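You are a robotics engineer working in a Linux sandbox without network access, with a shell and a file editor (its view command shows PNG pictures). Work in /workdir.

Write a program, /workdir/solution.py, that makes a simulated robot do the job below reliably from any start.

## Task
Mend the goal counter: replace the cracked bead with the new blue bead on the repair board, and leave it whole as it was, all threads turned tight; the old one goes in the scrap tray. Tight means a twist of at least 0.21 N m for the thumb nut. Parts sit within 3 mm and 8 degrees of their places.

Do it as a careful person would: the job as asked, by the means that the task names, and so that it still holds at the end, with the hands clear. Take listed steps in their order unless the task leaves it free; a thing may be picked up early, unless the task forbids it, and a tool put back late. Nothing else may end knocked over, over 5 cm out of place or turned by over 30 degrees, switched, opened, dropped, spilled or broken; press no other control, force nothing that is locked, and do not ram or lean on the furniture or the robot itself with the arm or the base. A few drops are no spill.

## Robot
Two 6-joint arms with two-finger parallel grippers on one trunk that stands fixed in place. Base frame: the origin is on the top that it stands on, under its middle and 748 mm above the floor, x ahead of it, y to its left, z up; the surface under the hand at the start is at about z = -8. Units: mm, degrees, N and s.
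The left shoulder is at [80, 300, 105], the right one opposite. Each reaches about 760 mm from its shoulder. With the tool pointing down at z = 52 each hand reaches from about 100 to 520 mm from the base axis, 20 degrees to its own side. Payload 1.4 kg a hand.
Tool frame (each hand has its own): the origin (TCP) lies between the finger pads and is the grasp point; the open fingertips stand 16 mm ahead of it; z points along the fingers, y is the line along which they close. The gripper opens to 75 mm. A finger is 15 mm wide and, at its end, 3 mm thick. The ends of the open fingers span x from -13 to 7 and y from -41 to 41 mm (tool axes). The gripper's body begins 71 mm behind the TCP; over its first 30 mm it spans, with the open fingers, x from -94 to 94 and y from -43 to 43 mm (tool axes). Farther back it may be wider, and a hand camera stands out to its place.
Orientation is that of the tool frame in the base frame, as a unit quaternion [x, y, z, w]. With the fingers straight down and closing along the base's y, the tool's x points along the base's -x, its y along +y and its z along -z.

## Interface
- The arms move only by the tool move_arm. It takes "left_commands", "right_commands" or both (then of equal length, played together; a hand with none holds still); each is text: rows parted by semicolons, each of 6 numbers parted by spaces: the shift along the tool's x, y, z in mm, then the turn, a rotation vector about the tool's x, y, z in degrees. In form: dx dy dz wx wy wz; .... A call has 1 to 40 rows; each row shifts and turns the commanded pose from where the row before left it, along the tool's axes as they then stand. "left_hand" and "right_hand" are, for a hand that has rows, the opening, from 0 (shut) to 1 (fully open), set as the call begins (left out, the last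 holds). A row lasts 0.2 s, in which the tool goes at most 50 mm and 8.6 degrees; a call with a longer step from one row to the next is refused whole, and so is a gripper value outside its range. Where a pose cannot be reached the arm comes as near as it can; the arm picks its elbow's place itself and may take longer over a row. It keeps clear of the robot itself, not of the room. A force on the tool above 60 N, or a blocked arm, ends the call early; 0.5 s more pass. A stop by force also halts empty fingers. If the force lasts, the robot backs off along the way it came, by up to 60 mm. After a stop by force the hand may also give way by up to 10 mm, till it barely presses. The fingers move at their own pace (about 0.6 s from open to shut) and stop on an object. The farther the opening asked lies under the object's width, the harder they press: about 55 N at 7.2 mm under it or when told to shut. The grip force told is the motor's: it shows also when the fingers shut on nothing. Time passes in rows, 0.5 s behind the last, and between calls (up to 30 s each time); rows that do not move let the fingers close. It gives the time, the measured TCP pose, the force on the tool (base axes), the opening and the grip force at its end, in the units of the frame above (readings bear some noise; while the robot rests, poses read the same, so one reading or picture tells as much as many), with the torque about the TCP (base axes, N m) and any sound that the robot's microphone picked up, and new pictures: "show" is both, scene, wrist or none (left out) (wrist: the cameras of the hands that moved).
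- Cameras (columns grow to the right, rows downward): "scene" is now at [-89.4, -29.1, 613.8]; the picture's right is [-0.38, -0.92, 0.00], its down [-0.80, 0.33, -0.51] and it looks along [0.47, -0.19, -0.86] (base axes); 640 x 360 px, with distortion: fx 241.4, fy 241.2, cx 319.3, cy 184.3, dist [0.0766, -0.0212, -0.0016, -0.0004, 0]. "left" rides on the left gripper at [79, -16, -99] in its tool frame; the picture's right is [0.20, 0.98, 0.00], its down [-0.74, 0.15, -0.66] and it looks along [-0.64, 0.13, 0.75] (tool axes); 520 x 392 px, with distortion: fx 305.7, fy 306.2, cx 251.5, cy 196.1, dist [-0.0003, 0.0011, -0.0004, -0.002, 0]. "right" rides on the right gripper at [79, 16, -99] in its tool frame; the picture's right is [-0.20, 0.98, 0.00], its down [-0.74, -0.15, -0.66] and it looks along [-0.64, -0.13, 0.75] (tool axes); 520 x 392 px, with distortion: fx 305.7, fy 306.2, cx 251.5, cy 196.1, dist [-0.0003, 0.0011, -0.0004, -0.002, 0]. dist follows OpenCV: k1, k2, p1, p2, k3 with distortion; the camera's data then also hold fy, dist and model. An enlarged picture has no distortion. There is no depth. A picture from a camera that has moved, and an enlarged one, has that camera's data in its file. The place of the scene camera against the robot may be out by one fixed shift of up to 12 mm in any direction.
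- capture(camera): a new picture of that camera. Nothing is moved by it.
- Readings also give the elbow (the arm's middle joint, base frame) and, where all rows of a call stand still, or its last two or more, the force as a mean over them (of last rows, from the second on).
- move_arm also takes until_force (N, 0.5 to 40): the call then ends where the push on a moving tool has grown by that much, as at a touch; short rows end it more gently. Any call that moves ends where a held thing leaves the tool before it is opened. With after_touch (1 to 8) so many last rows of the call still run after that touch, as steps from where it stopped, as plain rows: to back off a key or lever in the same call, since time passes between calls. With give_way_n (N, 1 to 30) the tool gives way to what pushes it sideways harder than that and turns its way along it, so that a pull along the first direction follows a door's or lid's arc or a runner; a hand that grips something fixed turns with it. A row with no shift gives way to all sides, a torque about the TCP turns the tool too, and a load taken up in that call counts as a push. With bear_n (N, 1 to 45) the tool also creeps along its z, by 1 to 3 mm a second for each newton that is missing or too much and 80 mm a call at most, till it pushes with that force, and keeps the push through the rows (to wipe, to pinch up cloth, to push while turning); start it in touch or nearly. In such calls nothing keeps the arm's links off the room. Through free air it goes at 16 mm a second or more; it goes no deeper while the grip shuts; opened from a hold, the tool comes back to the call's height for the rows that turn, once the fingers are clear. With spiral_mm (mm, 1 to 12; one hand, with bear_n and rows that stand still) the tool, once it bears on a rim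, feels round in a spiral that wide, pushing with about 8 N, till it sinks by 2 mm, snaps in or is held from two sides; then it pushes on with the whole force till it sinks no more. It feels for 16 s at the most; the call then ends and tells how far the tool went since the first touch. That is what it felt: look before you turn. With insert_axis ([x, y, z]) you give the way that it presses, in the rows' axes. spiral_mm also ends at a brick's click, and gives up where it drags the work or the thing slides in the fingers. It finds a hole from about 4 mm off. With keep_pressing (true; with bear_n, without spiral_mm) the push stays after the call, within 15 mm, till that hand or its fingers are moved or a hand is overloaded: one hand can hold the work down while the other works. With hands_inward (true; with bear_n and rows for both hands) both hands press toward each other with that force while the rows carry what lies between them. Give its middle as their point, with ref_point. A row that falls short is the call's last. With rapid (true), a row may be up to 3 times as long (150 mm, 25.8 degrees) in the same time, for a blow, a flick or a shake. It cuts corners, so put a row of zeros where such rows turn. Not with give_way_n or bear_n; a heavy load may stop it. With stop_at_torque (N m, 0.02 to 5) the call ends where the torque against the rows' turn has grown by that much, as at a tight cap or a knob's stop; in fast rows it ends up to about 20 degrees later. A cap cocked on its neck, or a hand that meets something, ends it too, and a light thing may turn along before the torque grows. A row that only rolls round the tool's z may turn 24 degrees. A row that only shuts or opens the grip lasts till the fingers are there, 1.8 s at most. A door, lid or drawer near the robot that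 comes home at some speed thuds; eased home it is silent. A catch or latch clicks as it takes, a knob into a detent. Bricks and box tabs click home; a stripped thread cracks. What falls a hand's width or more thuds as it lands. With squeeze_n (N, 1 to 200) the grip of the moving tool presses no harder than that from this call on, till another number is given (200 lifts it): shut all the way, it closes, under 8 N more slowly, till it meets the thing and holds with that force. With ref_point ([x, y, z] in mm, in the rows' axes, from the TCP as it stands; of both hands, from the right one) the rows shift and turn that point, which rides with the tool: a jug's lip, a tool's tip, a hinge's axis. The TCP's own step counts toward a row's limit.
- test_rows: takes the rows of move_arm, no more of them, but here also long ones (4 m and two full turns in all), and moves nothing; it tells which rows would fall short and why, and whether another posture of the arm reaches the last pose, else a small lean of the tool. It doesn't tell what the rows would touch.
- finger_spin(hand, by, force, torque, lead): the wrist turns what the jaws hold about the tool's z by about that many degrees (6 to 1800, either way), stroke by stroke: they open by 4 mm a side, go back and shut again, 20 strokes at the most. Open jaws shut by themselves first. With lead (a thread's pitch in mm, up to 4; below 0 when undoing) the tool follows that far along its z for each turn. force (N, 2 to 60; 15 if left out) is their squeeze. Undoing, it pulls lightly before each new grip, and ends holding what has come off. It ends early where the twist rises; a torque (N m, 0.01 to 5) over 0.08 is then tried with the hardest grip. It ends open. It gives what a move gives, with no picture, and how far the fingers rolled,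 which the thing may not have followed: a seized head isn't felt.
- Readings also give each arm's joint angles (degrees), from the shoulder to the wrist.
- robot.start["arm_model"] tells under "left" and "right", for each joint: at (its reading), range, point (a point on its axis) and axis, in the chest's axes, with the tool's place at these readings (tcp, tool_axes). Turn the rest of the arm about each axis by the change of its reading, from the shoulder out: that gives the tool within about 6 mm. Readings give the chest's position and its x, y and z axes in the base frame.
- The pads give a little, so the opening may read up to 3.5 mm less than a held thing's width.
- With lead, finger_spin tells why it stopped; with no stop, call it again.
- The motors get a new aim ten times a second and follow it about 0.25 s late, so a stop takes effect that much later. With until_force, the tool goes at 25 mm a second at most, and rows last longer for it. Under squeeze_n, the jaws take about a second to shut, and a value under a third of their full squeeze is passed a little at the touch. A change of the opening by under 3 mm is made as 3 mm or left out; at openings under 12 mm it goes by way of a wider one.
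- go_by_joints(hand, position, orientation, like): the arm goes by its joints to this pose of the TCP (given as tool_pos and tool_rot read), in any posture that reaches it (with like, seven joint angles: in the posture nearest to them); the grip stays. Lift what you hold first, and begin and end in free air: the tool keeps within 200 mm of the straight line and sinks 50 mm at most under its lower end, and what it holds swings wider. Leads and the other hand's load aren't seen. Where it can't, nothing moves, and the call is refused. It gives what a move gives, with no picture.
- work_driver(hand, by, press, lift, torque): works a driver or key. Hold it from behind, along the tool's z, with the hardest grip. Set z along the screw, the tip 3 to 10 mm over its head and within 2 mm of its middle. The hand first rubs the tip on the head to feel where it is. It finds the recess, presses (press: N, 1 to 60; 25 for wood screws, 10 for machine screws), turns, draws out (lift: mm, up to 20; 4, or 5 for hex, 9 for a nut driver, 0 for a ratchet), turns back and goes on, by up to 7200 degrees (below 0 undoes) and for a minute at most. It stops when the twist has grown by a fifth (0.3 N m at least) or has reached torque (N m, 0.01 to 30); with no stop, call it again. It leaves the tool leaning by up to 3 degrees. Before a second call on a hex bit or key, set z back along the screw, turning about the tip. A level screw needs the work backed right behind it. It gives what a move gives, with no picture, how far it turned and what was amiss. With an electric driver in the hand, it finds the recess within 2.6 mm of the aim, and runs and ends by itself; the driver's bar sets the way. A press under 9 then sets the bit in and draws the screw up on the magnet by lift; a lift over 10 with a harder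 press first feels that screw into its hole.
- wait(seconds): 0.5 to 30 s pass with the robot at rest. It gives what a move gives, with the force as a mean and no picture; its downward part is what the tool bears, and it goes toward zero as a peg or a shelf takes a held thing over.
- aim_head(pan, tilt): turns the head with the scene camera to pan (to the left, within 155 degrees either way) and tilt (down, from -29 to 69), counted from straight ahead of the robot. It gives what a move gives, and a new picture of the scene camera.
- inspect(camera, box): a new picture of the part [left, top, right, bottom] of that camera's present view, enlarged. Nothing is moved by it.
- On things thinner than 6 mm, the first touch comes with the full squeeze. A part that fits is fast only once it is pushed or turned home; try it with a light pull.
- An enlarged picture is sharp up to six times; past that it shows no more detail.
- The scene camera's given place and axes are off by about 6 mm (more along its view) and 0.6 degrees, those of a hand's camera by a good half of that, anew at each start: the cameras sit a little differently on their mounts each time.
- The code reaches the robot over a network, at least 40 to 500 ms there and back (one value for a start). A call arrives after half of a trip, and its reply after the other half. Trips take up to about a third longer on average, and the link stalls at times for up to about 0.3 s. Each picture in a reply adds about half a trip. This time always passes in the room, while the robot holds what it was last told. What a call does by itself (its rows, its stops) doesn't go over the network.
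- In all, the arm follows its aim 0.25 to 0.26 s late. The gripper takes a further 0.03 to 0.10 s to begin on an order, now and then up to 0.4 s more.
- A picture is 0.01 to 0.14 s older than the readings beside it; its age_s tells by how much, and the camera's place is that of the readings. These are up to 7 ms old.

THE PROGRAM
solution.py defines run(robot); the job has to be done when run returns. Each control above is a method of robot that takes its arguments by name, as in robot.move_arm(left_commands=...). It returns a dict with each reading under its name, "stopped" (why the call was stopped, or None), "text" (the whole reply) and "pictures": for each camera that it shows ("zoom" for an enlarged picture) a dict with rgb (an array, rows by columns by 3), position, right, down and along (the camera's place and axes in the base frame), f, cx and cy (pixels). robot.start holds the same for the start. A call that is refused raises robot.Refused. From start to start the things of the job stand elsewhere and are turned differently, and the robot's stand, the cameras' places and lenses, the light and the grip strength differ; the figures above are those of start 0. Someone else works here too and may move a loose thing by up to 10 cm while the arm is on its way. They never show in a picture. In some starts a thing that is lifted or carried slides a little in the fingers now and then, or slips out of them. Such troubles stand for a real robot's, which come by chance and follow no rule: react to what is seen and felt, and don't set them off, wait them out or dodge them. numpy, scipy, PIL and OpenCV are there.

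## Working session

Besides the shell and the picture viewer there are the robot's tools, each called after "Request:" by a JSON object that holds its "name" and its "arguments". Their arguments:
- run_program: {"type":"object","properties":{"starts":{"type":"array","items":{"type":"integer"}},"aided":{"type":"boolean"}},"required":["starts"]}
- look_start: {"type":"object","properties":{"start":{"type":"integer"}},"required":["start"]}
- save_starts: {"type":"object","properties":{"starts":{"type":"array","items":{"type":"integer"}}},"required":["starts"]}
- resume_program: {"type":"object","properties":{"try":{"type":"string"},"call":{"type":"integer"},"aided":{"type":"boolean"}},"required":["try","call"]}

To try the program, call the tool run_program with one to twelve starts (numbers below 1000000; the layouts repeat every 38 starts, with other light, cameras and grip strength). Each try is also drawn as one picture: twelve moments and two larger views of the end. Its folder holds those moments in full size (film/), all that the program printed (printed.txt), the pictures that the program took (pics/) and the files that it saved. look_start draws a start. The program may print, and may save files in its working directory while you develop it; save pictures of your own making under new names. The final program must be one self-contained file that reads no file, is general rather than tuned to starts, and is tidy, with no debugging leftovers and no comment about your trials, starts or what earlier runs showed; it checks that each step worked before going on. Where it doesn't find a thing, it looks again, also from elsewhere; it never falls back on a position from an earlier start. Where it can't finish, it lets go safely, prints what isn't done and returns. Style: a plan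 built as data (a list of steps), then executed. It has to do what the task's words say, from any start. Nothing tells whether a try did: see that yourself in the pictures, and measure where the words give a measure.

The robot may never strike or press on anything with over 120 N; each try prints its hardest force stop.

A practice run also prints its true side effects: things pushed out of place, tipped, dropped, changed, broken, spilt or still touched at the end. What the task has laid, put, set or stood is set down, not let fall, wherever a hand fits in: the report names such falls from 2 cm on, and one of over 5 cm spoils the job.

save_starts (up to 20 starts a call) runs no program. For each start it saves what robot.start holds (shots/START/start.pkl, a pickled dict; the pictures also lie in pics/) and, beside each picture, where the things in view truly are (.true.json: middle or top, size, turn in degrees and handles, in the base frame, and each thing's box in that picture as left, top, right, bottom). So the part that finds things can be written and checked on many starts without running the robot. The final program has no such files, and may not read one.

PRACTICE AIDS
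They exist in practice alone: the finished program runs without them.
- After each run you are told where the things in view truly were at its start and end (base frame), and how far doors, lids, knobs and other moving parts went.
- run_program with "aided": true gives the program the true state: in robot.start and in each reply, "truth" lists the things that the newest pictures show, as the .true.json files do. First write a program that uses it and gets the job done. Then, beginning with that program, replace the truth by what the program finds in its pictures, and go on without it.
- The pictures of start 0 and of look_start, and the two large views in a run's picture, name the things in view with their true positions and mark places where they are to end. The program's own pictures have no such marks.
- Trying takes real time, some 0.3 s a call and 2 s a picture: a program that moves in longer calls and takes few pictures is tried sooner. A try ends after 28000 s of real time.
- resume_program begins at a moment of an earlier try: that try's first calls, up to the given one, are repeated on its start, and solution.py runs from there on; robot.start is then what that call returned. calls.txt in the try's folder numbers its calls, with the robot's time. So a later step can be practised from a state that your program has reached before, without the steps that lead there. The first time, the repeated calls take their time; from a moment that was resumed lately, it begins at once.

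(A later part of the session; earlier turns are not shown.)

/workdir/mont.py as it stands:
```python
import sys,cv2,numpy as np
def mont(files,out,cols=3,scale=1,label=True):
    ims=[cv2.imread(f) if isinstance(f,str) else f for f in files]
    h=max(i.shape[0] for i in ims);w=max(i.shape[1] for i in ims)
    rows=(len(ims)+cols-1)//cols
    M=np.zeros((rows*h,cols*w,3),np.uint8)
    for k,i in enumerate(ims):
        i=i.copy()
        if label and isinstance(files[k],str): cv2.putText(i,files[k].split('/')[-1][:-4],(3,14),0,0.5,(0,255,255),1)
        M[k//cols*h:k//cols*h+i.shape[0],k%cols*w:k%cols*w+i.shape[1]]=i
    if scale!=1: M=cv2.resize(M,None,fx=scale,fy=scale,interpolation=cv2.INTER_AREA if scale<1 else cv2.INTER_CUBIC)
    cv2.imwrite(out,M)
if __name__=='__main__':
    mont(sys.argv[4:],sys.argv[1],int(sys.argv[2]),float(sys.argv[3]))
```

```bash
cd /workdir && cat src/g_planner.py src/h_job.py
```

```text
# ---------------------------------------------------------------- where the hand can go

class Planner:
    """Finds poses and ways that keep the hand clear of the things, the leaflet and the robot."""

    def __init__(self, bench, opening, but=None):
        self.bench, self.hand, self.points = bench, bench.hand, bench.obstacles(but)
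        self.lens = apply(self.hand.mount, (0, 0, -12))
        self.body = gripper(opening).solid(self.lens + block(*[(-22, 22)] * 3))
        self.body.solid(np.vstack([self.lens + block(*[(-12, 12)] * 3), block((0,), (-15, 15), (-100, -150))]))

    def room(self, q, load=None):
        """The least gap between the hand, with its load, and anything else."""
        tool = self.hand.at(q)
        local = apply(inv(tool), self.points)
        gaps = [(faces[:, :3] @ local.T + faces[:, 3:]).max(0).min() for faces in self.body.solids + (load or [])]
        flange, (_, shoulder, elbow, *_), _ = self.hand.arm.chain.links(q)
        lens, corners = apply(flange, self.lens), apply(tool, block((-94, 100), (-60, 60), (-70,)))
        return min(*gaps, apply(tool, self.lens)[2] - 28, segment_gap(lens, shoulder * [1, 1, 0], shoulder) - 80,
                   segment_gap(lens, shoulder, elbow) - 75, (160 + 0.3 * corners[:, 2] - corners[:, 1]).min())

    def best(self, options, least, ample):
        """Of options (cost, poses, answer), the answer whose poses are all in reach, cheap and roomy."""
        chosen, lowest = None, np.inf
        for cost, poses, answer in sorted(options, key=lambda option: option[0]):
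            if cost >= lowest:
                break
            q, room = None, ample
            for T in poses:
                q = self.hand.joints(T, q)
                room = -np.inf if q is None or self.hand.arm.chain.spare(q) < 5.5 else min(room, self.room(q))
                if room < least:
                    break
            else:
                if cost + ample - room < lowest:
                    chosen, lowest = answer, cost + ample - room
        return chosen

    def raised(self, T, height):
        yaw, tilt = yaw_tilt(T)
        for more in (0, 8, 16, 24, 32):
            q = self.hand.joints(pose(attitude(yaw, tilt + more), (*T[:2, 3], height)))
            if q is not None:
                return q
        return self.hand.joints(pose(attitude(self.hand.outward(T[:3, 3]), 32), (*T[:2, 3], height)))

    def route(self, goal):
        """Joint readings, one a row, that lead to a pose: directly, or over the things."""
        hand, held, end = self.hand, self.bench.held, self.hand.joints(goal)
        if end is None:
            raise Trouble("the arm can't get there")
        load = Shape().add(held.kind.shape, hand.scale, held.T).solids if held else None
        enough, routes = min(14, self.room(hand.arm.q, load) - 1, self.room(end, load) - 1), []
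        for wider, height in product((0, 0.35), (0, 80, 130, STUD_TOP * hand.scale + 40, STUD_TOP * hand.scale + 80)):
            vias = [self.raised(shift(*wider * T[:2, 3]) @ T, height) for T in (hand.tool, goal) if T[2, 3] < height - 5]
            stops = np.array([hand.arm.q, *(q for q in vias if q is not None), end])
            gaps = [step_of(inv(hand.at(a)) @ hand.at(b)) for a, b in zip(stops, stops[1:])]
            way = np.cumsum([0] + [max(np.linalg.norm(gap[:3]) / 36, np.linalg.norm(gap[3:]) / 7, 0.01) for gap in gaps])
            fine, rows = (np.array([np.interp(shares * way[-1], way, joint) for joint in stops.T]).T
                          for shares in (np.linspace(0, 1, int(3 * way[-1]) + 3), eased(way[-1])))
            routes.append((min(self.room(q, load) for q in fine), rows))
            if routes[-1][0] >= enough:
                break
        room, rows = max(routes, key=lambda route: route[0])
        if room < min(enough, 4):
            raise Trouble("there is no free way")
        return rows


# ---------------------------------------------------------------- the skills

HOVER = 30.0
THREAD_TURNS = 6.0
LIGHT_SQUEEZE, FULL_SQUEEZE = 9, 200
TWIST_WANTED = 0.36


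class Job:
    """The skills that the plan calls. Each may be called again after a Trouble, and goes on from what is so."""

    def __init__(self, robot):
        self.bench, self.shunned = Bench(robot), []

    @property
    def hand(self):
        return self.bench.hand

    @property
    def arm(self):
        return self.hand.arm

    @property
    def top(self):
        return STUD_TOP * self.bench.scale

    def opening(self, part):
        return part.kind.width * self.bench.scale + 12

    def holds(self, part):
        return self.arm.width > 0.6 * part.kind.width and self.arm.read("finger_force") > 3

    def pinch(self, part, T, tilt):
        """The tool's pose that pinches a part at T, coming from the part's -y side."""
        R = attitude(90, tilt)
        return T @ pose(R, (0, part.kind.middle * self.bench.scale - 2.2, part.kind.pinch) - R @ FINGER_CORNER)

    def travel(self, goal, opening=None):
        self.arm.follow(Planner(self.bench, opening or self.arm.width).route(goal), opening=opening)

    def take(self, part, T):
        self.arm.grip(0, squeeze_n=part.kind.squeeze)
        if not self.holds(part):
            raise Trouble("the fingers missed the %s" % part.name)
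        part.where, part.T = "hand", inv(self.hand.tool) @ T

    # getting to know the bench

    def raise_arms(self):
        for arm in self.bench.arms:
            if arm.read_pose[2, 3] < 240:
                arm.rise()

    def find_counter(self):
        self.bench.find_counter()

    def stand_back(self, aside=0):
        """Hold the hand high and near its foot, out of the head's view."""
        foot = self.arm.chain.points[0]
        yaw = aside * np.sign(foot[1])
        self.travel(inv(self.hand.board) @ pose(attitude(yaw, 40), (*(foot + turn([0, 0, yaw]) @ [260, 0, 0])[:2], 290)))

    def face(self, point, aside, back, height):
        """Go where the hand's camera sees a point; aside turns that place round the point."""
        options = []
        for more, nearer, tilt in product((0, 20, -20, 40, -40), (0, 25, 50, 75), (12, 20, 27, 34)):
            yaw = self.hand.outward(point) + aside + more
            T = pose(attitude(yaw, tilt), point + turn([0, 0, yaw]) @ [nearer - back, 0, height])
            options.append((abs(more) / 10 + nearer / 10 + tilt / 5, [T], T))
        goal = Planner(self.bench, FULL_OPENING).best(options, 15, 20)
        if goal is not None:
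            self.travel(goal, None if self.bench.held else FULL_OPENING)
        return goal is not None

    def learn_hand(self):
        """Look at the counter from several sides, which tells where the hand truly is."""
        fingers_seen, looks = False, 0
        for aside, back, height in ((0, 85, 225), (45, 50, 205), (-45, 50, 205), (-20, 85, 110), (25, 85, 130)):
            if self.face(np.zeros(3), aside, back, height):
                fingers_seen = fingers_seen or self.hand.find_fingers()
                if fingers_seen and looks:
                    self.bench.see_counter()
                looks += fingers_seen and (looks > 0 or self.bench.get_bearings(self.bench.look()))
        if looks < 3:
            raise Trouble("the hand's camera doesn't make out the counter")

    def read_beads(self):
        """Tell the white bead and the cracked one, which is faded and has dark lines, from the sound blue ones."""
        bench = self.bench
        view = bench.see_counter()
        facing = np.radians(bearing(view.T[:3, 3]) + np.linspace(-60, 60, 40))
        blues = []
        for bead in bench.beads:
            wall = [(13 * np.cos(a), 13 * np.sin(a), bead.seat + z) for a in facing for z in range(4, 11)]
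            blues.append(blueness(view.colours(apply(inv(view.T), bench.scale * np.array(wall)))).mean())
        white, cracked, sound = np.argsort(blues)[:3]
        if blues[sound] - blues[cracked] < 0.05:
            self.face(np.zeros(3), 0, 85, 120)
            raise Trouble("the cracked bead doesn't stand out")
        bench.beads[white].name, bench.beads[white].paint = "white bead", "white"
        bench.cracked = bench.beads[cracked]
        bench.cracked.name, bench.cracked.paint = "cracked bead", "faded"
        bench.new_bead.seat = bench.cracked.seat

    def views(self):
        """Ever more views of the board: by the head, with the arm here and there, then by the hand."""
        yield from islice(self.bench.head_views(), 2)
        for aside in (-35, 40):
            self.stand_back(aside)
            yield from self.bench.head_views()
        for x, y in product((-160, -70, 150), (-110, -20, 80)):
            if self.face(np.array([x, y, 0.0]), 0, 40, 110):
                yield self.bench.look()

    def find(self, part):
        if part.where == "lost" and not any(self.bench.spot_part(view, part) for view in self.views()):
            raise Trouble("the %s is nowhere to be seen" % part.name)

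    def find_tray(self):
        if not any(map(self.bench.spot_tray, self.views())):
            raise Trouble("the scrap tray is nowhere to be seen")

    # loose parts

    def pick_up(self, part):
        bench, hand, opening = self.bench, self.hand, self.opening(part)
        self.find(part)
        for _ in range(4):
            was, outward, options = bench.middle(part), hand.outward(bench.middle(part)), []
            yaws = [bearing(part.T[:3, 1])] if part.kind is BRACKET else outward + np.arange(-110, 111, 10)
            for yaw, (tilt, cost) in product(yaws, ((32, 0), (28, 1), (24, 3), (12, 25), (0, 26), (-10, 30))):
                T = self.pinch(part, shift(*part.T[:2, 3]) @ spin(yaw - 90), tilt)
                options.append((cost + abs(wrap(yaw - outward)) / 15, [T, shift(z=HOVER) @ T], (yaw, tilt)))
            choice = Planner(bench, opening, part).best(options, 2, 10)
            if choice is None:
                raise Trouble("the hand can't get at the %s" % part.name)
            yaw, tilt = choice
            self.travel(self.pinch(part, shift(*part.T[:2, 3], HOVER) @ spin(yaw - 90), tilt), opening)
            bench.see_lying(part, 4)
            if np.linalg.norm((bench.middle(part) - was)[:2]) < 3:
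                break
        lying = shift(*part.T[:3, 3]) @ spin((bearing(part.T[:3, 1]) if part.kind is BRACKET else yaw) - 90)
        hand.glide(self.pinch(part, lying, tilt), pace=8)
        hand.trim(self.pinch(part, lying, tilt), (1.4, 1.0), 5)
        self.take(part, lying)
        hand.lift(HOVER, rest=1)

    def set_down(self, part, spots, floor, leans):
        """Bring the held part over the best of the spots (cost, place); gives its pose when it is down."""
        options, middle = [], self.bench.middle(part, np.eye(4))
        for (cost, spot), aside, lean in product(spots, (0, 25, -25, 50, -50, 75, -75), leans):
            lower_edge = part.kind.width * 0.4 * np.sin(np.radians(abs(lean)))
            T = (shift(*spot, floor + lower_edge) @ spin(self.hand.outward(spot) + aside - 90)
                 @ pose(turn([-lean, 0, 0])) @ shift(y=-middle[1]))
            tool = T @ inv(part.T)
            options.append((cost + abs(aside) / 8 + abs(lean) / 2, [tool, shift(z=HOVER) @ tool], T))
        T = Planner(self.bench, self.opening(part)).best(options, 6, 18)
        if T is None:
            raise Trouble("there is no place to set the %s down" % part.name)
        self.travel(shift(z=HOVER) @ T @ inv(part.T))
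        return T

    def let_down(self, part, T, where):
        """Lower the part till it bears, let go, and see that it lies there."""
        self.hand.glide(shift(z=-3) @ T @ inv(part.T), pace=7, free=False, rest=3)
        down = self.bench.place(part)
        if down[2, 3] > T[2, 3] + 5:
            self.shunned.append(T[:3, 3])
            raise Trouble("something is in the way of the %s" % part.name)
        self.arm.grip(self.opening(part))
        part.where, part.T = where, shift(*down[:2, 3], TRAY_FLOOR * (where == "tray")) @ spin(bearing(down[:3, 0]))
        self.hand.lift(HOVER)
        self.bench.see_lying(part, 3)

    def park(self, part):
        bench, spots = self.bench, []
        tray_floor = apply(bench.tray, block((-25, 0, 25), (-25, 0, 25), (0,)))
        taken = np.vstack([bench.obstacles(), tray_floor, *self.shunned])[:, :2]
        others = np.array([bench.middle(other)[:2] for other in bench.parts if other.where in ("board", "rod")])
        for spot in bench.scale * block(range(-190, 191, 10), range(-110, 101, 10), (0,))[:, :2]:
            gap = np.linalg.norm(taken - spot, axis=1).min() - (part.kind.width / 2 + 1.5 * part.kind.middle)
            reach = np.linalg.norm(spot - self.hand.foot[:2])
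            if gap > 16 and np.linalg.norm(others - spot, axis=1).min() > 58 and 190 < reach < 480:
                spots.append((np.hypot(*spot) / 40 + abs(reach - 310) / 25 - min(gap, 30) / 5, spot))
        T = self.set_down(part, sorted(spots, key=lambda spot: spot[0])[:150], 0, (0,))
        bench.get_bearings(bench.look())
        self.let_down(part, T, "board")

    def fetch(self, part):
        if part.where == "rod":
            (self.unscrew if part.kind is NUT else self.draw_off)(part)
        elif part.where != "hand":
            self.pick_up(part)

    def set_aside(self, part):
        self.find(part)
        if part.where != "board":
            self.fetch(part)
            self.park(part)

    def scrap(self, part):
        bench = self.bench
        self.fetch(part)
        for _ in range(4):
            was = bench.tray[:2, 3]
            T = self.set_down(part, [(0, was)], TRAY_FLOOR, (0, 7, 14, 21))
            view = bench.look()
            bench.get_bearings(view)
            if not bench.spot_tray(view):
                self.hand.lift(60)
                self.find_tray()
            elif np.linalg.norm(bench.tray[:2, 3] - was) < 8:
                return self.let_down(part, T, "tray")
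        raise Trouble("the scrap tray is not where it seemed")

    # parts on the rod

    def comes_off(self, part, height):
        """Lift the held part a little. If the light counter comes along, set it back."""
        start = self.hand.tool
        self.hand.lift(height, pace=3, free=False)
        if self.bench.frame_lift(part) < height / 3:
            self.hand.glide(shift(z=self.top + 22 - part.seat * self.bench.scale - part.rise) @ start, pace=8)
            return True
        self.hand.glide(shift(z=-1) @ start, pace=3, free=False)
        part.where = "rod"
        return False

    def draw_off(self, part):
        bench, hand, options = self.bench, self.hand, []
        over = self.top + 16 - part.seat * bench.scale
        for aside, tilt in product((0,) if part.kind is BRACKET else range(-40, 41, 8), range(28, 49, 4)):
            T = self.pinch(part, bench.place(part) @ spin(aside), tilt)
            options.append((abs(aside) / 16 + tilt / 5, [shift(z=z) @ T for z in (0, over / 2, over + 8)], (aside, tilt)))
        choice = Planner(bench, self.opening(part), part).best(options, 0, 4)
        if choice is None:
            raise Trouble("the hand can't get at the %s" % part.name)
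        aside, tilt = choice
        self.travel(self.pinch(part, shift(z=over) @ bench.place(part) @ spin(aside), tilt), self.opening(part))
        bench.see_counter()
        hand.glide(self.pinch(part, bench.place(part) @ spin(aside), tilt))
        self.check_on_rod(part, part.seat - 50)
        seated = bench.place(part) @ spin(aside)
        hand.trim(self.pinch(part, seated, tilt), (1.0, 0.9))
        self.take(part, seated)
        if not self.comes_off(part, 10):
            raise Trouble("the %s sticks" % part.name)

    def check_on_rod(self, part, lowest=0.0):
        if not self.bench.see_on_rod(self.bench.see_counter(lowest, part), part):
            part.where = "lost"
            raise Trouble("the %s is not in its place" % part.name)

    def way_down(self, part, rest):
        """The held part's turn on the rod, and how far short of its rest the hand has to let it go."""
        options = []
        for aside, short in product((0,) if part.kind is BRACKET else range(-56, 57, 8), (0, 3, 6, 9, 12, 15)):
            heights = (rest + short, (rest + self.top) / 2, self.top + 22)
            options.append((abs(aside) / 16 + short / 2, [shift(z=z) @ spin(aside) @ inv(part.T) for z in heights], (aside, short)))
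        return Planner(self.bench, self.opening(part)).best(options, 0, 4)

    def thread_on(self, part):
        """Take a loose part, bring its bore over the stud and carry it down the rod."""
        bench, hand = self.bench, self.hand
        part.rise = THREAD_TURNS * PITCH * bench.scale * (part.kind is NUT)
        rest = part.seat * bench.scale + part.rise
        self.fetch(part)
        choice = self.way_down(part, rest)
        if choice is None:
            self.park(part)
            raise Trouble("the %s has to be taken another way" % part.name)
        aside, short = choice

        def at(z):
            return shift(z=z) @ spin(aside) @ inv(part.T)

        self.travel(at(self.top + 20))
        bench.see_counter(60)
        hand.glide(at(self.top + 5), pace=5)
        bench.see_counter(95)
        hand.trim(at(self.top + 4), (1.2, 2) if part.kind in (BEAD, BUMPER) else (0.5, 1.5))
        for z in sorted({max(z, rest - 2) for z in (self.top - 9, ROD_TOP * bench.scale - 7)}, reverse=True):
            hand.glide(at(z), pace=4, free=False, rest=2)
            for radius in (2, 3.5, None):
                if bench.place(part)[2, 3] < max(z, rest) + 3:
                    break
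                if radius is None:
                    raise Trouble("the %s doesn't go on" % part.name)
                hand.wiggle(at(z), radius)
        if z > rest:
            hand.glide(at(rest + short - 0.5), pace=8, free=False, rest=2)
        part.where = "rod"

    def leave_rod(self, part):
        self.arm.grip(self.opening(part))
        self.hand.lift(self.top + 28 - self.hand.tool[2, 3])

    def put_on(self, part):
        if part.where != "rod":
            self.thread_on(part)
            self.arm.grip(self.opening(part))
            self.check_on_rod(part, part.seat - 50)
            self.hand.lift(self.top + 28 - self.hand.tool[2, 3])
        if part.rise > 1.5:
            self.draw_off(part)
            raise Trouble("the %s doesn't sit home" % part.name)

    # the thumb nut

    def nut_pose(self, nut, yaw):
        return self.pinch(nut, self.bench.place(nut) @ spin(yaw - 90), 30)

    def reach_round(self, nut):
        """Put the open fingers round the nut; gives the bearings between which the hand can swing."""
        planner, outward, ends = Planner(self.bench, self.opening(nut), nut), self.hand.outward((0, 0)), []
        for way in (-1, 1):
            reach = 0
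            while reach < 75:
                T = self.nut_pose(nut, outward + way * (reach + 5))
                if not planner.best([(0, [T, shift(z=self.top + 24 - T[2, 3] + 14) @ T], True)], 0, 0):
                    break
                reach += 5
            ends.append(outward + way * reach)
        if ends[1] - ends[0] < 30:
            raise Trouble("the hand can't swing round the nut")
        yaw = np.clip(outward + wrap(yaw_tilt(self.hand.tool)[0] - outward), *ends)
        if np.linalg.norm((self.hand.tool - self.nut_pose(nut, yaw))[:3, 3]) > 10:
            self.travel(shift(z=HOVER) @ self.nut_pose(nut, yaw), self.opening(nut))
        else:
            self.arm.grip(self.opening(nut))
        self.check_on_rod(nut, 80)
        self.hand.glide(self.nut_pose(nut, yaw), pace=8)
        return ends

    def swing(self, nut, end, climb=0.0, **options):
        """Go round the nut to a bearing, climbing by so many mm."""
        start = end + wrap(yaw_tilt(self.hand.tool)[0] - end)
        poses = [shift(z=t * climb) @ self.nut_pose(nut, start + t * (end - start)) for t in eased(abs(end - start) / 7.8)]
        self.arm.follow(self.hand.trace(poses), fingers_first=True, **options)

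    def stroke(self, nut, start, end, squeeze):
        self.swing(nut, start, opening=self.opening(nut), rest=3)
        self.hand.trim(self.nut_pose(nut, start), (1.8, 1.5), 3)
        climb = (end - start) / 360 * PITCH * self.bench.scale
        self.swing(nut, end, climb, opening=0, squeeze_n=squeeze, free=False, rest=2)
        if not self.holds(nut):
            raise Trouble("the fingers missed the nut")
        nut.rise = max(0.0, nut.rise + climb)

    def unscrew(self, nut):
        low, high = self.reach_round(nut)
        free_at = THREAD_TURNS * PITCH * self.bench.scale
        for count in range(1, int(16 * 360 / (high - low))):
            self.stroke(nut, low, high, FULL_SQUEEZE)
            if nut.rise > free_at + 0.15:
                nut.T = inv(self.hand.tool) @ self.bench.place(nut) @ spin(high - 90)
                nut.where = "hand"
                if self.comes_off(nut, 6):
                    return
                free_at = nut.rise + 0.4
            elif count % 4 == 0:
                self.check_on_rod(nut, 80)
        raise Trouble("the nut doesn't come off")

    def screw_on(self, nut):
        """Run the nut down with a grip so light that it slips when the nut seats."""
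        if nut.where != "rod":
            self.thread_on(nut)
        low, high = self.reach_round(nut)
        for count in range(1, int(12 * 360 / (high - low))):
            self.stroke(nut, high, low, LIGHT_SQUEEZE)
            if nut.rise == 0 or count % 4 == 2:
                expected = nut.rise
                self.check_on_rod(nut, 80)
                if expected == 0 and nut.rise < 0.3:
                    return
        raise Trouble("the nut doesn't run down")

    def twist(self):
        """The nut's torque against tightening, as a mean of some readings."""
        readings = []
        for _ in range(3):
            self.arm.take(self.arm.robot.wait(seconds=0.5))
            moment = self.arm.read("moment") @ self.hand.board[:3, :3]
            force = self.arm.read("contact_force") @ self.hand.board[:3, :3]
            readings.append((moment + np.cross(self.hand.tool[:3, 3] / 1000, force))[2])
        return np.mean(readings)

    def tighten(self, nut):
        """Turn on by small steps, till the twist is well over what is asked."""
        for _ in range(6):
            low, high = self.reach_round(nut)
            start = (low + high) / 2 + 15
            self.swing(nut, start)
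            self.hand.trim(self.nut_pose(nut, start), (0.9, 1.2))
            self.arm.grip(0, squeeze_n=FULL_SQUEEZE)
            held = self.hand.tool
            for angle in np.arange(1.5, 45, 1.5):
                self.arm.follow(self.hand.trace([spin(-angle) @ held]), free=False, rest=0)
                if self.twist() > TWIST_WANTED + 0.05:
                    return self.leave_rod(nut)
            self.stroke(nut, high, low, LIGHT_SQUEEZE)
        raise Trouble("the nut doesn't get tight")

    # after a trouble, and at the end

    def regroup(self):
        """Take note of a part that has left the fingers, and get the hand into free air."""
        bench, hand, part = self.bench, self.hand, self.bench.held
        if hand is None:
            return
        at_rod = np.hypot(*hand.tool[:2, 3]) < 25
        slipped = part is not None and not self.holds(part)
        if slipped:
            part.where = "rod" if at_rod and bench.place(part)[2, 3] < self.top + 25 else "lost"
        if bench.held is None and (slipped or self.arm.read("finger_force") > 3):
            self.arm.grip(max(self.arm.width + 14, 40))
        clear = self.top + 36 if at_rod else 45
        if hand.tool[2, 3] < clear - 5:
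            hand.lift(clear - hand.tool[2, 3])
        if bench.head is None:
            self.stand_back()
            bench.find_counter()
            self.learn_hand()

    def check_counter(self):
        self.face(np.zeros(3), 0, 85, 140)
        view = self.bench.see_counter()
        for part in self.bench.parts:
            if part.where == "rod" and part.seat >= self.bench.new_bead.seat:
                if not self.bench.see_on_rod(view, part) or part.rise > 1.5:
                    raise Trouble("the %s doesn't look home" % part.name)

    def give_up(self):
        for action in (self.regroup, lambda: self.bench.held and self.park(self.bench.held), self.regroup, self.stand_back):
            try:
                if self.hand:
                    action()
            except (Trouble, self.bench.robot.Refused) as trouble:
                print("While letting go:", trouble)
```

```bash
cd /workdir && cat src/i_plan.py mk.sh dev/hooks.py dev/rec.py dev/sub.py dev/mock.py dev/replay.py dbg.sh; ls dev runs
```

```text
# ---------------------------------------------------------------- the plan

Step = namedtuple("Step", "title skill parts", defaults=[()])
ATTEMPTS = 6


def survey_plan(bench):
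    return [Step("raise the arms", Job.raise_arms),
            Step("find the counter", Job.find_counter),
            Step("learn where the hand is", Job.learn_hand),
            Step("tell the beads apart", Job.read_beads),
            Step("stand back", Job.stand_back),
            Step("find the scrap tray", Job.find_tray),
            Step("find the new bead", Job.find, [bench.new_bead])]


def repair_plan(bench):
    nut = bench.nut
    above = [part for part in bench.parts if part.seat > bench.cracked.seat and part is not nut]
    return [Step("undo the thumb nut", Job.set_aside, [nut]),
            *(Step("take off the " + part.name, Job.set_aside, [part]) for part in reversed(above)),
            Step("put the cracked bead in the scrap tray", Job.scrap, [bench.cracked]),
            *(Step("put on the " + part.name, Job.put_on, [part]) for part in [bench.new_bead, *above]),
            Step("run the thumb nut down", Job.screw_on, [nut]),
            Step("tighten the thumb nut", Job.tighten, [nut]),
            Step("look the counter over", Job.check_counter),
            Step("take the hand away", Job.stand_back)]


def execute(job, plan):
    """Do the steps in order, each till it has worked; tells whether all did."""
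    for index, todo in enumerate(plan):
        for attempt in range(ATTEMPTS):
            try:
                if attempt:
                    job.regroup()
                todo.skill(job, *todo.parts)
                break
            except (Trouble, job.bench.robot.Refused) as trouble:
                print("Trying to %s: %s." % (todo.title, trouble))
        else:
            job.give_up()
            print("Not done: %s." % "; ".join(left.title for left in plan[index:]))
            return False
    return True


def run(robot):
    job = Job(robot)
    if not execute(job, survey_plan(job.bench)):
        print("The counter is not mended.")
    elif execute(job, repair_plan(job.bench)):
        print("The counter is mended.")
#!/bin/bash
# mk.sh [override files]: development build; mk.sh final: the clean program
cd /workdir
if [ "$1" = final ]; then cat src/*.py > solution.py; else cat src/*.py "$@" dev/rec.py dev/hooks.py > solution.py; fi
python3 -m py_compile solution.py


# ---- development hooks
DBG = [None]; JOB = [None]; DRAW = [None]
def dbg(*a):
    if DBG[0] is None: DBG[0] = open('dbg.txt', 'w')
    R = ROBOT[0]
    print('[%d %.0f]' % (R.i, TIME(R)), *['%.2f' % x if isinstance(x, (float, np.floating)) else x for x in a], file=DBG[0], flush=True)
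def hook(cls, name, after=None, before=None):
    orig = getattr(cls, name)
    def f(s, *a, **k):
        pre = before(s, *a, **k) if before else None
        try: r = orig(s, *a, **k)
        except Trouble as e:
            if not getattr(e, 'told', 0): dbg('!!', name, e); e.told = 1
            raise
        if after: after(s, pre, r, *a, **k)
        return r
    setattr(cls, name, f)
LASTFIT = [None]; DEPTH = [0]
def _fit_pre(s, *a, **k): DEPTH[0] += 1
def _fit_post(s, pre, r, shape, *a, **k):
    DEPTH[0] -= 1
    if DEPTH[0] == 0:
        LASTFIT[0] = r
        if DRAW[0]: DRAW[0](s, shape, r)
for n in ('fit', 'fit_best'): hook(View, n, _fit_post, _fit_pre)
def fq(): return 'q%.2f/%d' % (LASTFIT[0].quality, LASTFIT[0].count) if LASTFIT[0] else ''
def tool_txt(T): return '%s y%.0f t%.0f' % (T[:3, 3].round(1), *yaw_tilt(T))
hook(Job, '__init__', lambda s, *a: JOB.__setitem__(0, s))
hook(Hand, 'find_fingers', lambda s, p, r: dbg(' fingers', r, fq(), step_of(inv(s.arm.told_mount) @ s.mount)))
hook(Hand, 'locate', lambda s, p, r, *a, **k: dbg('  locate', r, fq(), 'd', s.tool[:3, 3] - p[:3, 3], 's%.3f' % s.scale, tool_txt(s.tool)), lambda s, *a, **k: s.tool)
hook(Hand, 'trim', lambda s, p, r, goal, *a, **k: dbg('  trim', r, 'n%d' % (ROBOT[0].i - p), apply(s.tool, (0, 0, 12)) - apply(goal, (0, 0, 12))) if ROBOT[0].i > p else None, lambda s, *a, **k: ROBOT[0].i)
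hook(Hand, 'glide', lambda s, p, r, goal, *a, **k: dbg('  glide', tool_txt(goal), 'miss', s.tool[:3, 3] - goal[:3, 3], 'F', s.arm.read('contact_force').round(1), 'w', s.arm.width))
hook(Hand, 'wiggle', lambda s, p, r, goal, rad: dbg('  wiggle', rad, 'miss', s.tool[:3, 3] - goal[:3, 3]))
hook(Arm, 'grip', lambda s, p, r, o, **k: dbg('  grip', float(o), k, 'w', s.width, 'f', float(s.read('finger_force'))))
def _take(s, p, r, reply):
    extra = [l for l in reply.get('text', '').split('\n') if l and (not l.startswith(('time_s', 'left', 'right', 'chest', 'head')) or 'reach' in l)]
    if extra and ROBOT[0] and ROBOT[0].i: dbg('  ##', ' | '.join(extra)[:300])
hook(Arm, 'take', _take)
hook(Bench, 'take_board', lambda s, p, r, *a: dbg(' board', fq(), s.hand.arm.side, step_of(s.hand.board), s.hand.scale))
hook(Bench, 'see_held', lambda s, p, r, v: dbg('  held', s.held.name, fq(), 'd', step_of(inv(p) @ s.held.T), 'at', step_of(s.place(s.held))), lambda s, v: s.held.T)
hook(Bench, 'see_on_rod', lambda s, p, r, v, part: dbg('  on rod', part.name, r, fq(), 'rise', p, '->', part.rise, step_of(v.T @ LASTFIT[0].T)[[0, 1, 3, 4]]), lambda s, v, part: part.rise)
hook(Bench, 'frame_lift', lambda s, p, r, part: dbg('  frame lift', r, fq()))
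hook(Bench, 'see_lying', lambda s, p, r, part, sl: dbg('  lying', part.name, fq(), step_of(part.T), 'd', part.T[:3, 3] - p[:3, 3]), lambda s, part, sl: part.T)
hook(Bench, 'spot_part', lambda s, p, r, v, part: dbg('  spot', part.name, r, step_of(part.T) if r else ''))
hook(Bench, 'spot_tray', lambda s, p, r, v: dbg('  tray', r, fq(), step_of(s.tray) if r else ''))
hook(Job, 'travel', lambda s, p, r, goal, *a, **k: dbg('  travel', tool_txt(goal), 'miss', s.hand.tool[:3, 3] - goal[:3, 3], 'w', s.arm.width))
hook(Job, 'stroke', lambda s, p, r, nut, a, b, sq: dbg('  stroke %.0f->%.0f' % (a, b), 'got %.1f' % yaw_tilt(s.hand.tool)[0], 'w', s.arm.width, 'f', float(s.arm.read('finger_force')), 'M', s.arm.read('moment'), 'off', (s.hand.tool - s.nut_pose(nut, b))[:3, 3], 'rise', nut.rise))
hook(Job, 'twist', lambda s, p, r: dbg('  twist %.3f' % r, 'yaw %.1f' % yaw_tilt(s.hand.tool)[0], 'w', s.arm.width, 'f', float(s.arm.read('finger_force')), 'F', s.arm.read('contact_force'), 'M', s.arm.read('moment')))
for n in ('raise_arms', 'learn_hand', 'read_beads', 'find_tray', 'pick_up', 'park', 'scrap', 'draw_off', 'thread_on', 'unscrew', 'screw_on', 'tighten', 'regroup', 'check_counter', 'give_up'):
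    hook(Job, n, None, (lambda n: lambda s, *a: dbg('==', n, *[getattr(x, 'name', '') for x in a]))(n))
hook(Job, 'read_beads', lambda s, p, r: dbg('  beads', [b.name for b in s.bench.beads]))
_T = [0]
def TIME(R): _T[0] = R.last.get('time_s', _T[0]); return _T[0]


# ---- development logging
import pickle, time, traceback, sys, os
np.set_printoptions(precision=2, suppress=True, linewidth=200, sign=' ', floatmode='fixed')
class Rec:
    def __init__(s, robot):
        s.r = robot; s.start = robot.start; s.Refused = robot.Refused; s.last = robot.start; s.i = 0
        s.f = open('log.pkl', 'wb'); pickle.dump(('start', {}, robot.start), s.f)
    def __getattr__(s, n):
        def f(**k):
            r = getattr(s.r, n)(**k); s.last = r; s.i += 1
            light = dict(r); light['pictures'] = {c: {a: b for a, b in p.items() if a != 'rgb'} for c, p in r.get('pictures', {}).items()}
            pickle.dump((n, k, light), s.f); s.f.flush()
            return r
        return f
def truth(r, name):
    t = r['truth']; t = t['things'] if isinstance(t, dict) else t
    return [x for x in t if x['name'] == name]
_run = run
ROBOT = [None]
def run(robot):
    t = time.process_time(); ROBOT[0] = Rec(robot)
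    try: _run(ROBOT[0])
    except Exception: traceback.print_exc(file=sys.stdout)
    finally: print('cpu %.0f calls %d' % (time.process_time() - t, ROBOT[0].i))
def sub(f,*pairs):
    import glob
    f=glob.glob('/workdir/src/'+f+'*')[0] if '/' not in f else '/workdir/'+f
    s=open(f).read()
    for a,b in zip(pairs[::2],pairs[1::2]):
        assert s.count(a)==1,(f,a,s.count(a)); s=s.replace(a,b)
    open(f,'w').write(s)
def redef(f,name,text):
    import glob,re
    f=glob.glob('/workdir/src/'+f+'*')[0]; s=open(f).read()
    m=list(re.finditer(r'^( *)def %s\(.*\n(?:\1 +.*\n|\n(?=\1 +\S))*'%name,s,re.M)); assert len(m)==1,(name,len(m))
    open(f,'w').write(s[:m[0].start()]+text.lstrip('\n')+s[m[0].end()+(not text):])
import glob,sys
for f in sorted(glob.glob('/workdir/src/*.py'))+['/workdir/dev/tools.py']: exec(compile(open(f).read(),f,'exec'))
# kinematic dry run: no vision, perfect arm
def things(k):
    out=[]
    for j in sorted(int(d.split('/')[-1]) for d in glob.glob('/workdir/shots/*')):
        if j%38==k:
            for c in ('scene','left','right'):
                t=json.load(open('/workdir/shots/%d/pics/000_%s.true.json'%(j,c))); out+=t['things'] if isinstance(t,dict) else t
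    return out
def dry(k,verbose=False,bead=None,tray=None):
    st=pickle.load(open('/workdir/shots/%d/start.pkl'%k,'rb')); t=things(k); g=lambda n:[x for x in t if x['name']==n]
    b=g('repair board')[0]; s=(b['size'][0]+b['size'][1])/760; B=pose(turn([0,0,b['yaw']]),b['centre'][:2]+[b['foot_top_z'][0]+9*s])
    class R:
        start=st
        class Refused(Exception): pass
    job=Job(R()); be=job.bench; S=dict(t=0,log=[],start=99)
    def follow(a,path,free=True,rest=4,opening=None,fingers_first=False,**o):
        S['t']+=.2*(len(path)+rest+3*fingers_first)+.7
        if S.get('rise') is a: S['start']=min(Planner(be,75).room(q) for q in [a.q]+list(path))
        a.q=np.array(path[-1])
        if opening is not None: a.width=max(opening,24)
    Arm.follow=follow; Arm.grip=lambda a,opening,**o: follow(a,[a.q],opening=opening,rest=5)
    Job.holds=lambda *a:True; Job.twist=lambda a:1; Hand.trim=lambda *a:True; Hand.find_fingers=lambda a:True
    Bench.look=Bench.see_counter=Bench.get_bearings=Bench.see_on_rod=Bench.see_lying=Bench.spot_tray=lambda *a,**k:True; Bench.frame_lift=lambda *a:0
    be.hand=Hand(min(be.arms,key=lambda arm: np.linalg.norm(arm.chain.points[0]-apply(B,(-40,0,0)))),B,s); S['rise']=be.hand.arm
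    job.raise_arms(); S['rise']=None; be.head=np.eye(4); S['job']=job; globals()['LAST']=S
    nb=[x for x in g('blue bead') if x['centre'][2]<25]; tr=g('scrap tray')
    be.new_bead.where='board'; be.new_bead.T=shift(*(bead or (apply(inv(B),nb[0]['centre'])[:2] if nb else (-140,-110))))
    be.tray=shift(*(tray or (apply(inv(B),tr[0]['centre'])[:2] if tr else (150,-30))))@spin(tr[0]['yaw']-b['yaw'] if tr else 0)
    be.cracked=be.beads[2]; be.new_bead.seat=be.cracked.seat
    def best(p,options,least,ample,_b=_best):
        r=_b(p,options,least,ample); n=sys._getframe(1).f_code.co_name
        if r is not True and n!='reach_round':
            o=[o for o in options if o[2] is r]
            room=min(p.room(p.hand.joints(T)) for T in o[0][1]) if o else -1
            S['log'].append('%s:%s/%.0f'%(n[:2],None if r is None else ','.join('%.0f'%v for v in (r if isinstance(r,tuple) else r[:2,3])),room))
        return r
    Planner.best=best
    def rr(j,n): e=_rr(j,n); S['log'].append('sw%.0f'%(e[1]-e[0])); return e
    Job.reach_round=rr
    t0=time.time(); ok=execute(job,[Step('learn',Job.learn_hand),Step('b',Job.stand_back)]+repair_plan(be))
    print(k,be.hand.arm.side[0],ok,'r%.0f o%.0f st%.0f t%.0f cpu%.0f'%(np.hypot(*be.hand.foot[:2]),be.hand.outward((0,0)),S['start'],S['t'],time.time()-t0),' '.join(x for x in S['log'] if verbose or x[:2] in ('dr','wa','sw') or 'None' in x or x is [y for y in S['log'] if y[:2]=='pi'][0]))
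_best=Planner.best; _rr=Job.reach_round
if __name__=='__main__':
    for k in sys.argv[2:]: dry(int(k),sys.argv[1]=='v')
"""replay.py run first last [new]: replays a run, drawing the fits of calls first..last into /tmp/ov"""
import sys,glob,os,shutil
rdir=sys.argv[1].rstrip('/'); lo,hi=int(sys.argv[2]),int(sys.argv[3])
files=sorted(glob.glob('/workdir/src/*.py'))+['/workdir/dev/rec.py','/workdir/dev/hooks.py'] if 'new' in sys.argv else [rdir+'/solution.py']
for f in files+['/workdir/dev/tools.py']: exec(compile(open(f).read(),f,'exec'))
shutil.rmtree('/tmp/ov',ignore_errors=True); os.makedirs('/tmp/ov')
IM={}
def _draw(view,shape,fit):
    i=ROBOT[0].i
    if i>hi: raise EndOfLog
    if i<lo: return
    im,n=IM.get(i,(None,0)); col=[(0,255,0),(0,0,255),(255,0,255),(0,255,255),(255,255,0)][n%5]
    im=draw(view,shape,fit.T,2,im,col); cv2.putText(im,'%d q%.2f/%d'%(i,fit.quality,fit.count),(4,22+22*n),0,.7,col,2)
    IM.clear(); IM[i]=(im,n+1); cv2.imwrite('/tmp/ov/%03d.png'%i,im)
DRAW[0]=_draw; DBG[0]=open('/tmp/ov/dbg.txt','w'); ROBOT[0]=Replay(rdir)
if __name__=='__main__':
    try: _run(ROBOT[0])
    except EndOfLog as e: print('end',e)
    print(' '.join(sorted(x[:-4] for x in os.listdir('/tmp/ov') if x.endswith('png'))))
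#!/bin/bash
# dbg.sh run from to [exclude-regex]
python3 - "$@" <<'P'
import sys,re
run,lo,hi=sys.argv[1],int(sys.argv[2]),int(sys.argv[3]); ex=sys.argv[4] if len(sys.argv)>4 else 'travel'
for l in open('/workdir/runs/'+run+'/dbg.txt'):
    m=re.match(r'\[(\d+) (\d+)\]',l)
    if not m or not lo<=int(m[1])<=hi: continue
    if (not re.search(ex[1:],l)) if ex[0]=='+' else re.search(ex,l): continue
    l=m[1]+l[m.end():]
    def arr(a): return a[0] if a[1] else '['+' '.join(('%.1f'%float(v)).replace('-0.0','0').replace('.0','') for v in a[2].split())+']'
    l=re.sub(r'(M )?\[([-\d. ]+)\]',arr,l); print(re.sub(' +',' ',l.rstrip()).replace(' True','')[:170])
P
dev:
arm1.py
base.py
cad.py
e1.py
e2.py
e3.py
e4.py
e5.py
e6.py
e7.py
err.pkl
fingerfit.py
fit9.pkl
hooks.py
kin.py
mock.py
o_survey.py
o_try.py
o_x3.py
rec.py
replay.py
sub.py
tools.py
vis0.py
x0.py
x1.py
x2.py

runs:
003_start1
004_start11
005_start4
006_start4
008_start0
008_start4
008_start9
009_start4
010_start0
010_start13
010_start4
011_start13
012_start13
013_start4
014_start4
015_start0
015_start15
015_start17
015_start22
015_start28
015_start3
016_start0
016_start3
016_start4
016_start9
017_start11
017_start2
017_start4
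```

```bash
cd /workdir && ls runs/016_start4 runs/016_start4/film | head -40; cat dev/tools.py; cat dev/o_x3.py; grep -h '##' runs/016_start*/dbg.txt runs/017*/dbg.txt | cut -c1-330 | awk '{$1="";$2="";print}' | sort | uniq -c | sort -rn | head -20
```

```text
runs/016_start4:
calls.txt
dbg.txt
film
film.png
log.pkl
pics
printed.txt
solution.py

runs/016_start4/film:
00_0s.png
01_29s.png
02_77s.png
03_112s.png
04_182s.png
05_263s.png
06_407s.png
07_565s.png
08_704s.png
09_829s.png
10_1028s.png
11_1145s.png
import pickle,glob,sys,time,json,os
sys.path.insert(0,'/workdir')
from mont import mont
np.set_printoptions(precision=2,suppress=True,linewidth=200,sign=' ',floatmode='fixed')
def draw(view, shape, T, k=2, im=None, col=(0, 255, 0)):
    if im is None: im = cv2.resize(view.rgb[..., ::-1], None, fx=k, fy=k, interpolation=cv2.INTER_CUBIC)
    for u in (view.outline(shape, T)[0] + .5) * k - .5: cv2.circle(im, tuple(np.rint(u * 8).astype(int)), 7, col, -1, cv2.LINE_AA, 3)
    return im
def tool_pose(r, side): return pose(Rotation.from_quat(r[side + '_tool_rot']).as_matrix(), r[side + '_tool_pos'])
def read_log(run):
    f=open(run+'/log.pkl','rb'); out=[]
    while True:
        try: x=pickle.load(f)
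        except Exception: break
        if isinstance(x,list): return x
        out.append(x)
    files=sorted((f for f in glob.glob(run+'/pics/*.png') if '/000_' not in f),key=lambda f:int(os.path.basename(f).split('_')[0]))
    for x in out[1:]:
        for c,p in x[2].get('pictures',{}).items():
            if files: p['file']=files.pop(0); assert c in p['file'],p['file']
    return out
def with_pictures(run,i,r):
    r=dict(r); r['pictures']={c:(p if 'rgb' in p else dict(p,rgb=cv2.imread(p['file'])[...,::-1].copy())) for c,p in r.get('pictures',{}).items()}
    return r
class EndOfLog(BaseException): pass
class Replay:
    class Refused(Exception): pass
    def __init__(s,run):
        s.L=[x for x in read_log(run) if x[0]!='mark']; s.i=0; s.run=run; s.start=s.last=s.L[0][2]
    def __getattr__(s,n):
        def f(**k):
            s.i+=1
            if s.i>=len(s.L) or s.L[s.i][0]!=n: raise EndOfLog('%d %s'%(s.i,n))
            s.last=with_pictures(s.run,s.i,s.L[s.i][2]); return s.last
        return f
def rectify(v,z,lim=(-260,260,-180,180),k=2):
    x,y=np.meshgrid(np.arange(lim[0],lim[1],1/k),np.arange(lim[3],lim[2],-1/k))
    uv=v.pixels(apply(inv(v.T),np.dstack([x,y,0*x+z]))).astype(np.float32)
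    return cv2.remap(v.rgb[...,::-1].copy(),uv,None,cv2.INTER_CUBIC)

def probe(job):
    A, H, nut, R = job.arm, job.hand, job.bench.nut, job.bench.robot
    def show(t): dbg(t, A.chain.inverse(A.aim, A.q) - A.q, A.read_pose[:3, 3])
    P = A.aim
    for d in (40, -40):
        A.send([A.chain.inverse(A.aim, A.q) + d / 8], 4); show('rows')
    goal = P @ step([5, 5, 5, 3, 3, 3])
    A.take(R.go_by_joints(hand=A.side, position=list(goal[:3, 3]), orientation=list(Rotation.from_matrix(goal[:3, :3]).as_quat()), like=list(A.read('joint angles'))))
    A.aim = goal; show('gbj')
    for d in (40, -40):
        A.send([A.chain.inverse(A.aim, A.q) + d / 8], 4); show('rows')
    low, high = job.reach_round(nut)
    start = high - 5
    job.swing(nut, start); H.trim(job.nut_pose(nut, start), (0.9, 1.2))
    A.grip(0, squeeze_n=200); held = H.tool
    def go(angle):
        A.follow(H.trace([spin(-angle) @ held]), free=False, rest=0)
        t = job.twist(); r = R.capture(camera=A.side)
        dbg('T', angle, t, A.width, [(x['yaw']) for n in ('thumb nut', 'counter frame', 'repair board') for x in truth(r, n)]); return t
    a = 0
    while a < 60:
        a += 3
        if go(a) > 0.41: break
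    for i in range(10): a -= 1.5; go(a)
    for i in range(30):
        a += 4
        if go(a) > 1.3 or a > high - low - 5: break
    dbg(R.last['truth'])
def repair_plan(bench): return [Step('probe', probe)]
ATTEMPTS = 1
      2   ## stops so far: 1
      1   ## stops so far: 1 | stopped in row 29 (right hand): the arm was blocked; the commanded pose is now the measured one
      1   ## stopped in row 12 (left hand): the held thing left the tool; the commanded pose is now the measured one
      1   ## heard: thud | stopped in row 10 (left hand): the held thing left the tool; the commanded pose is now the measured one
```

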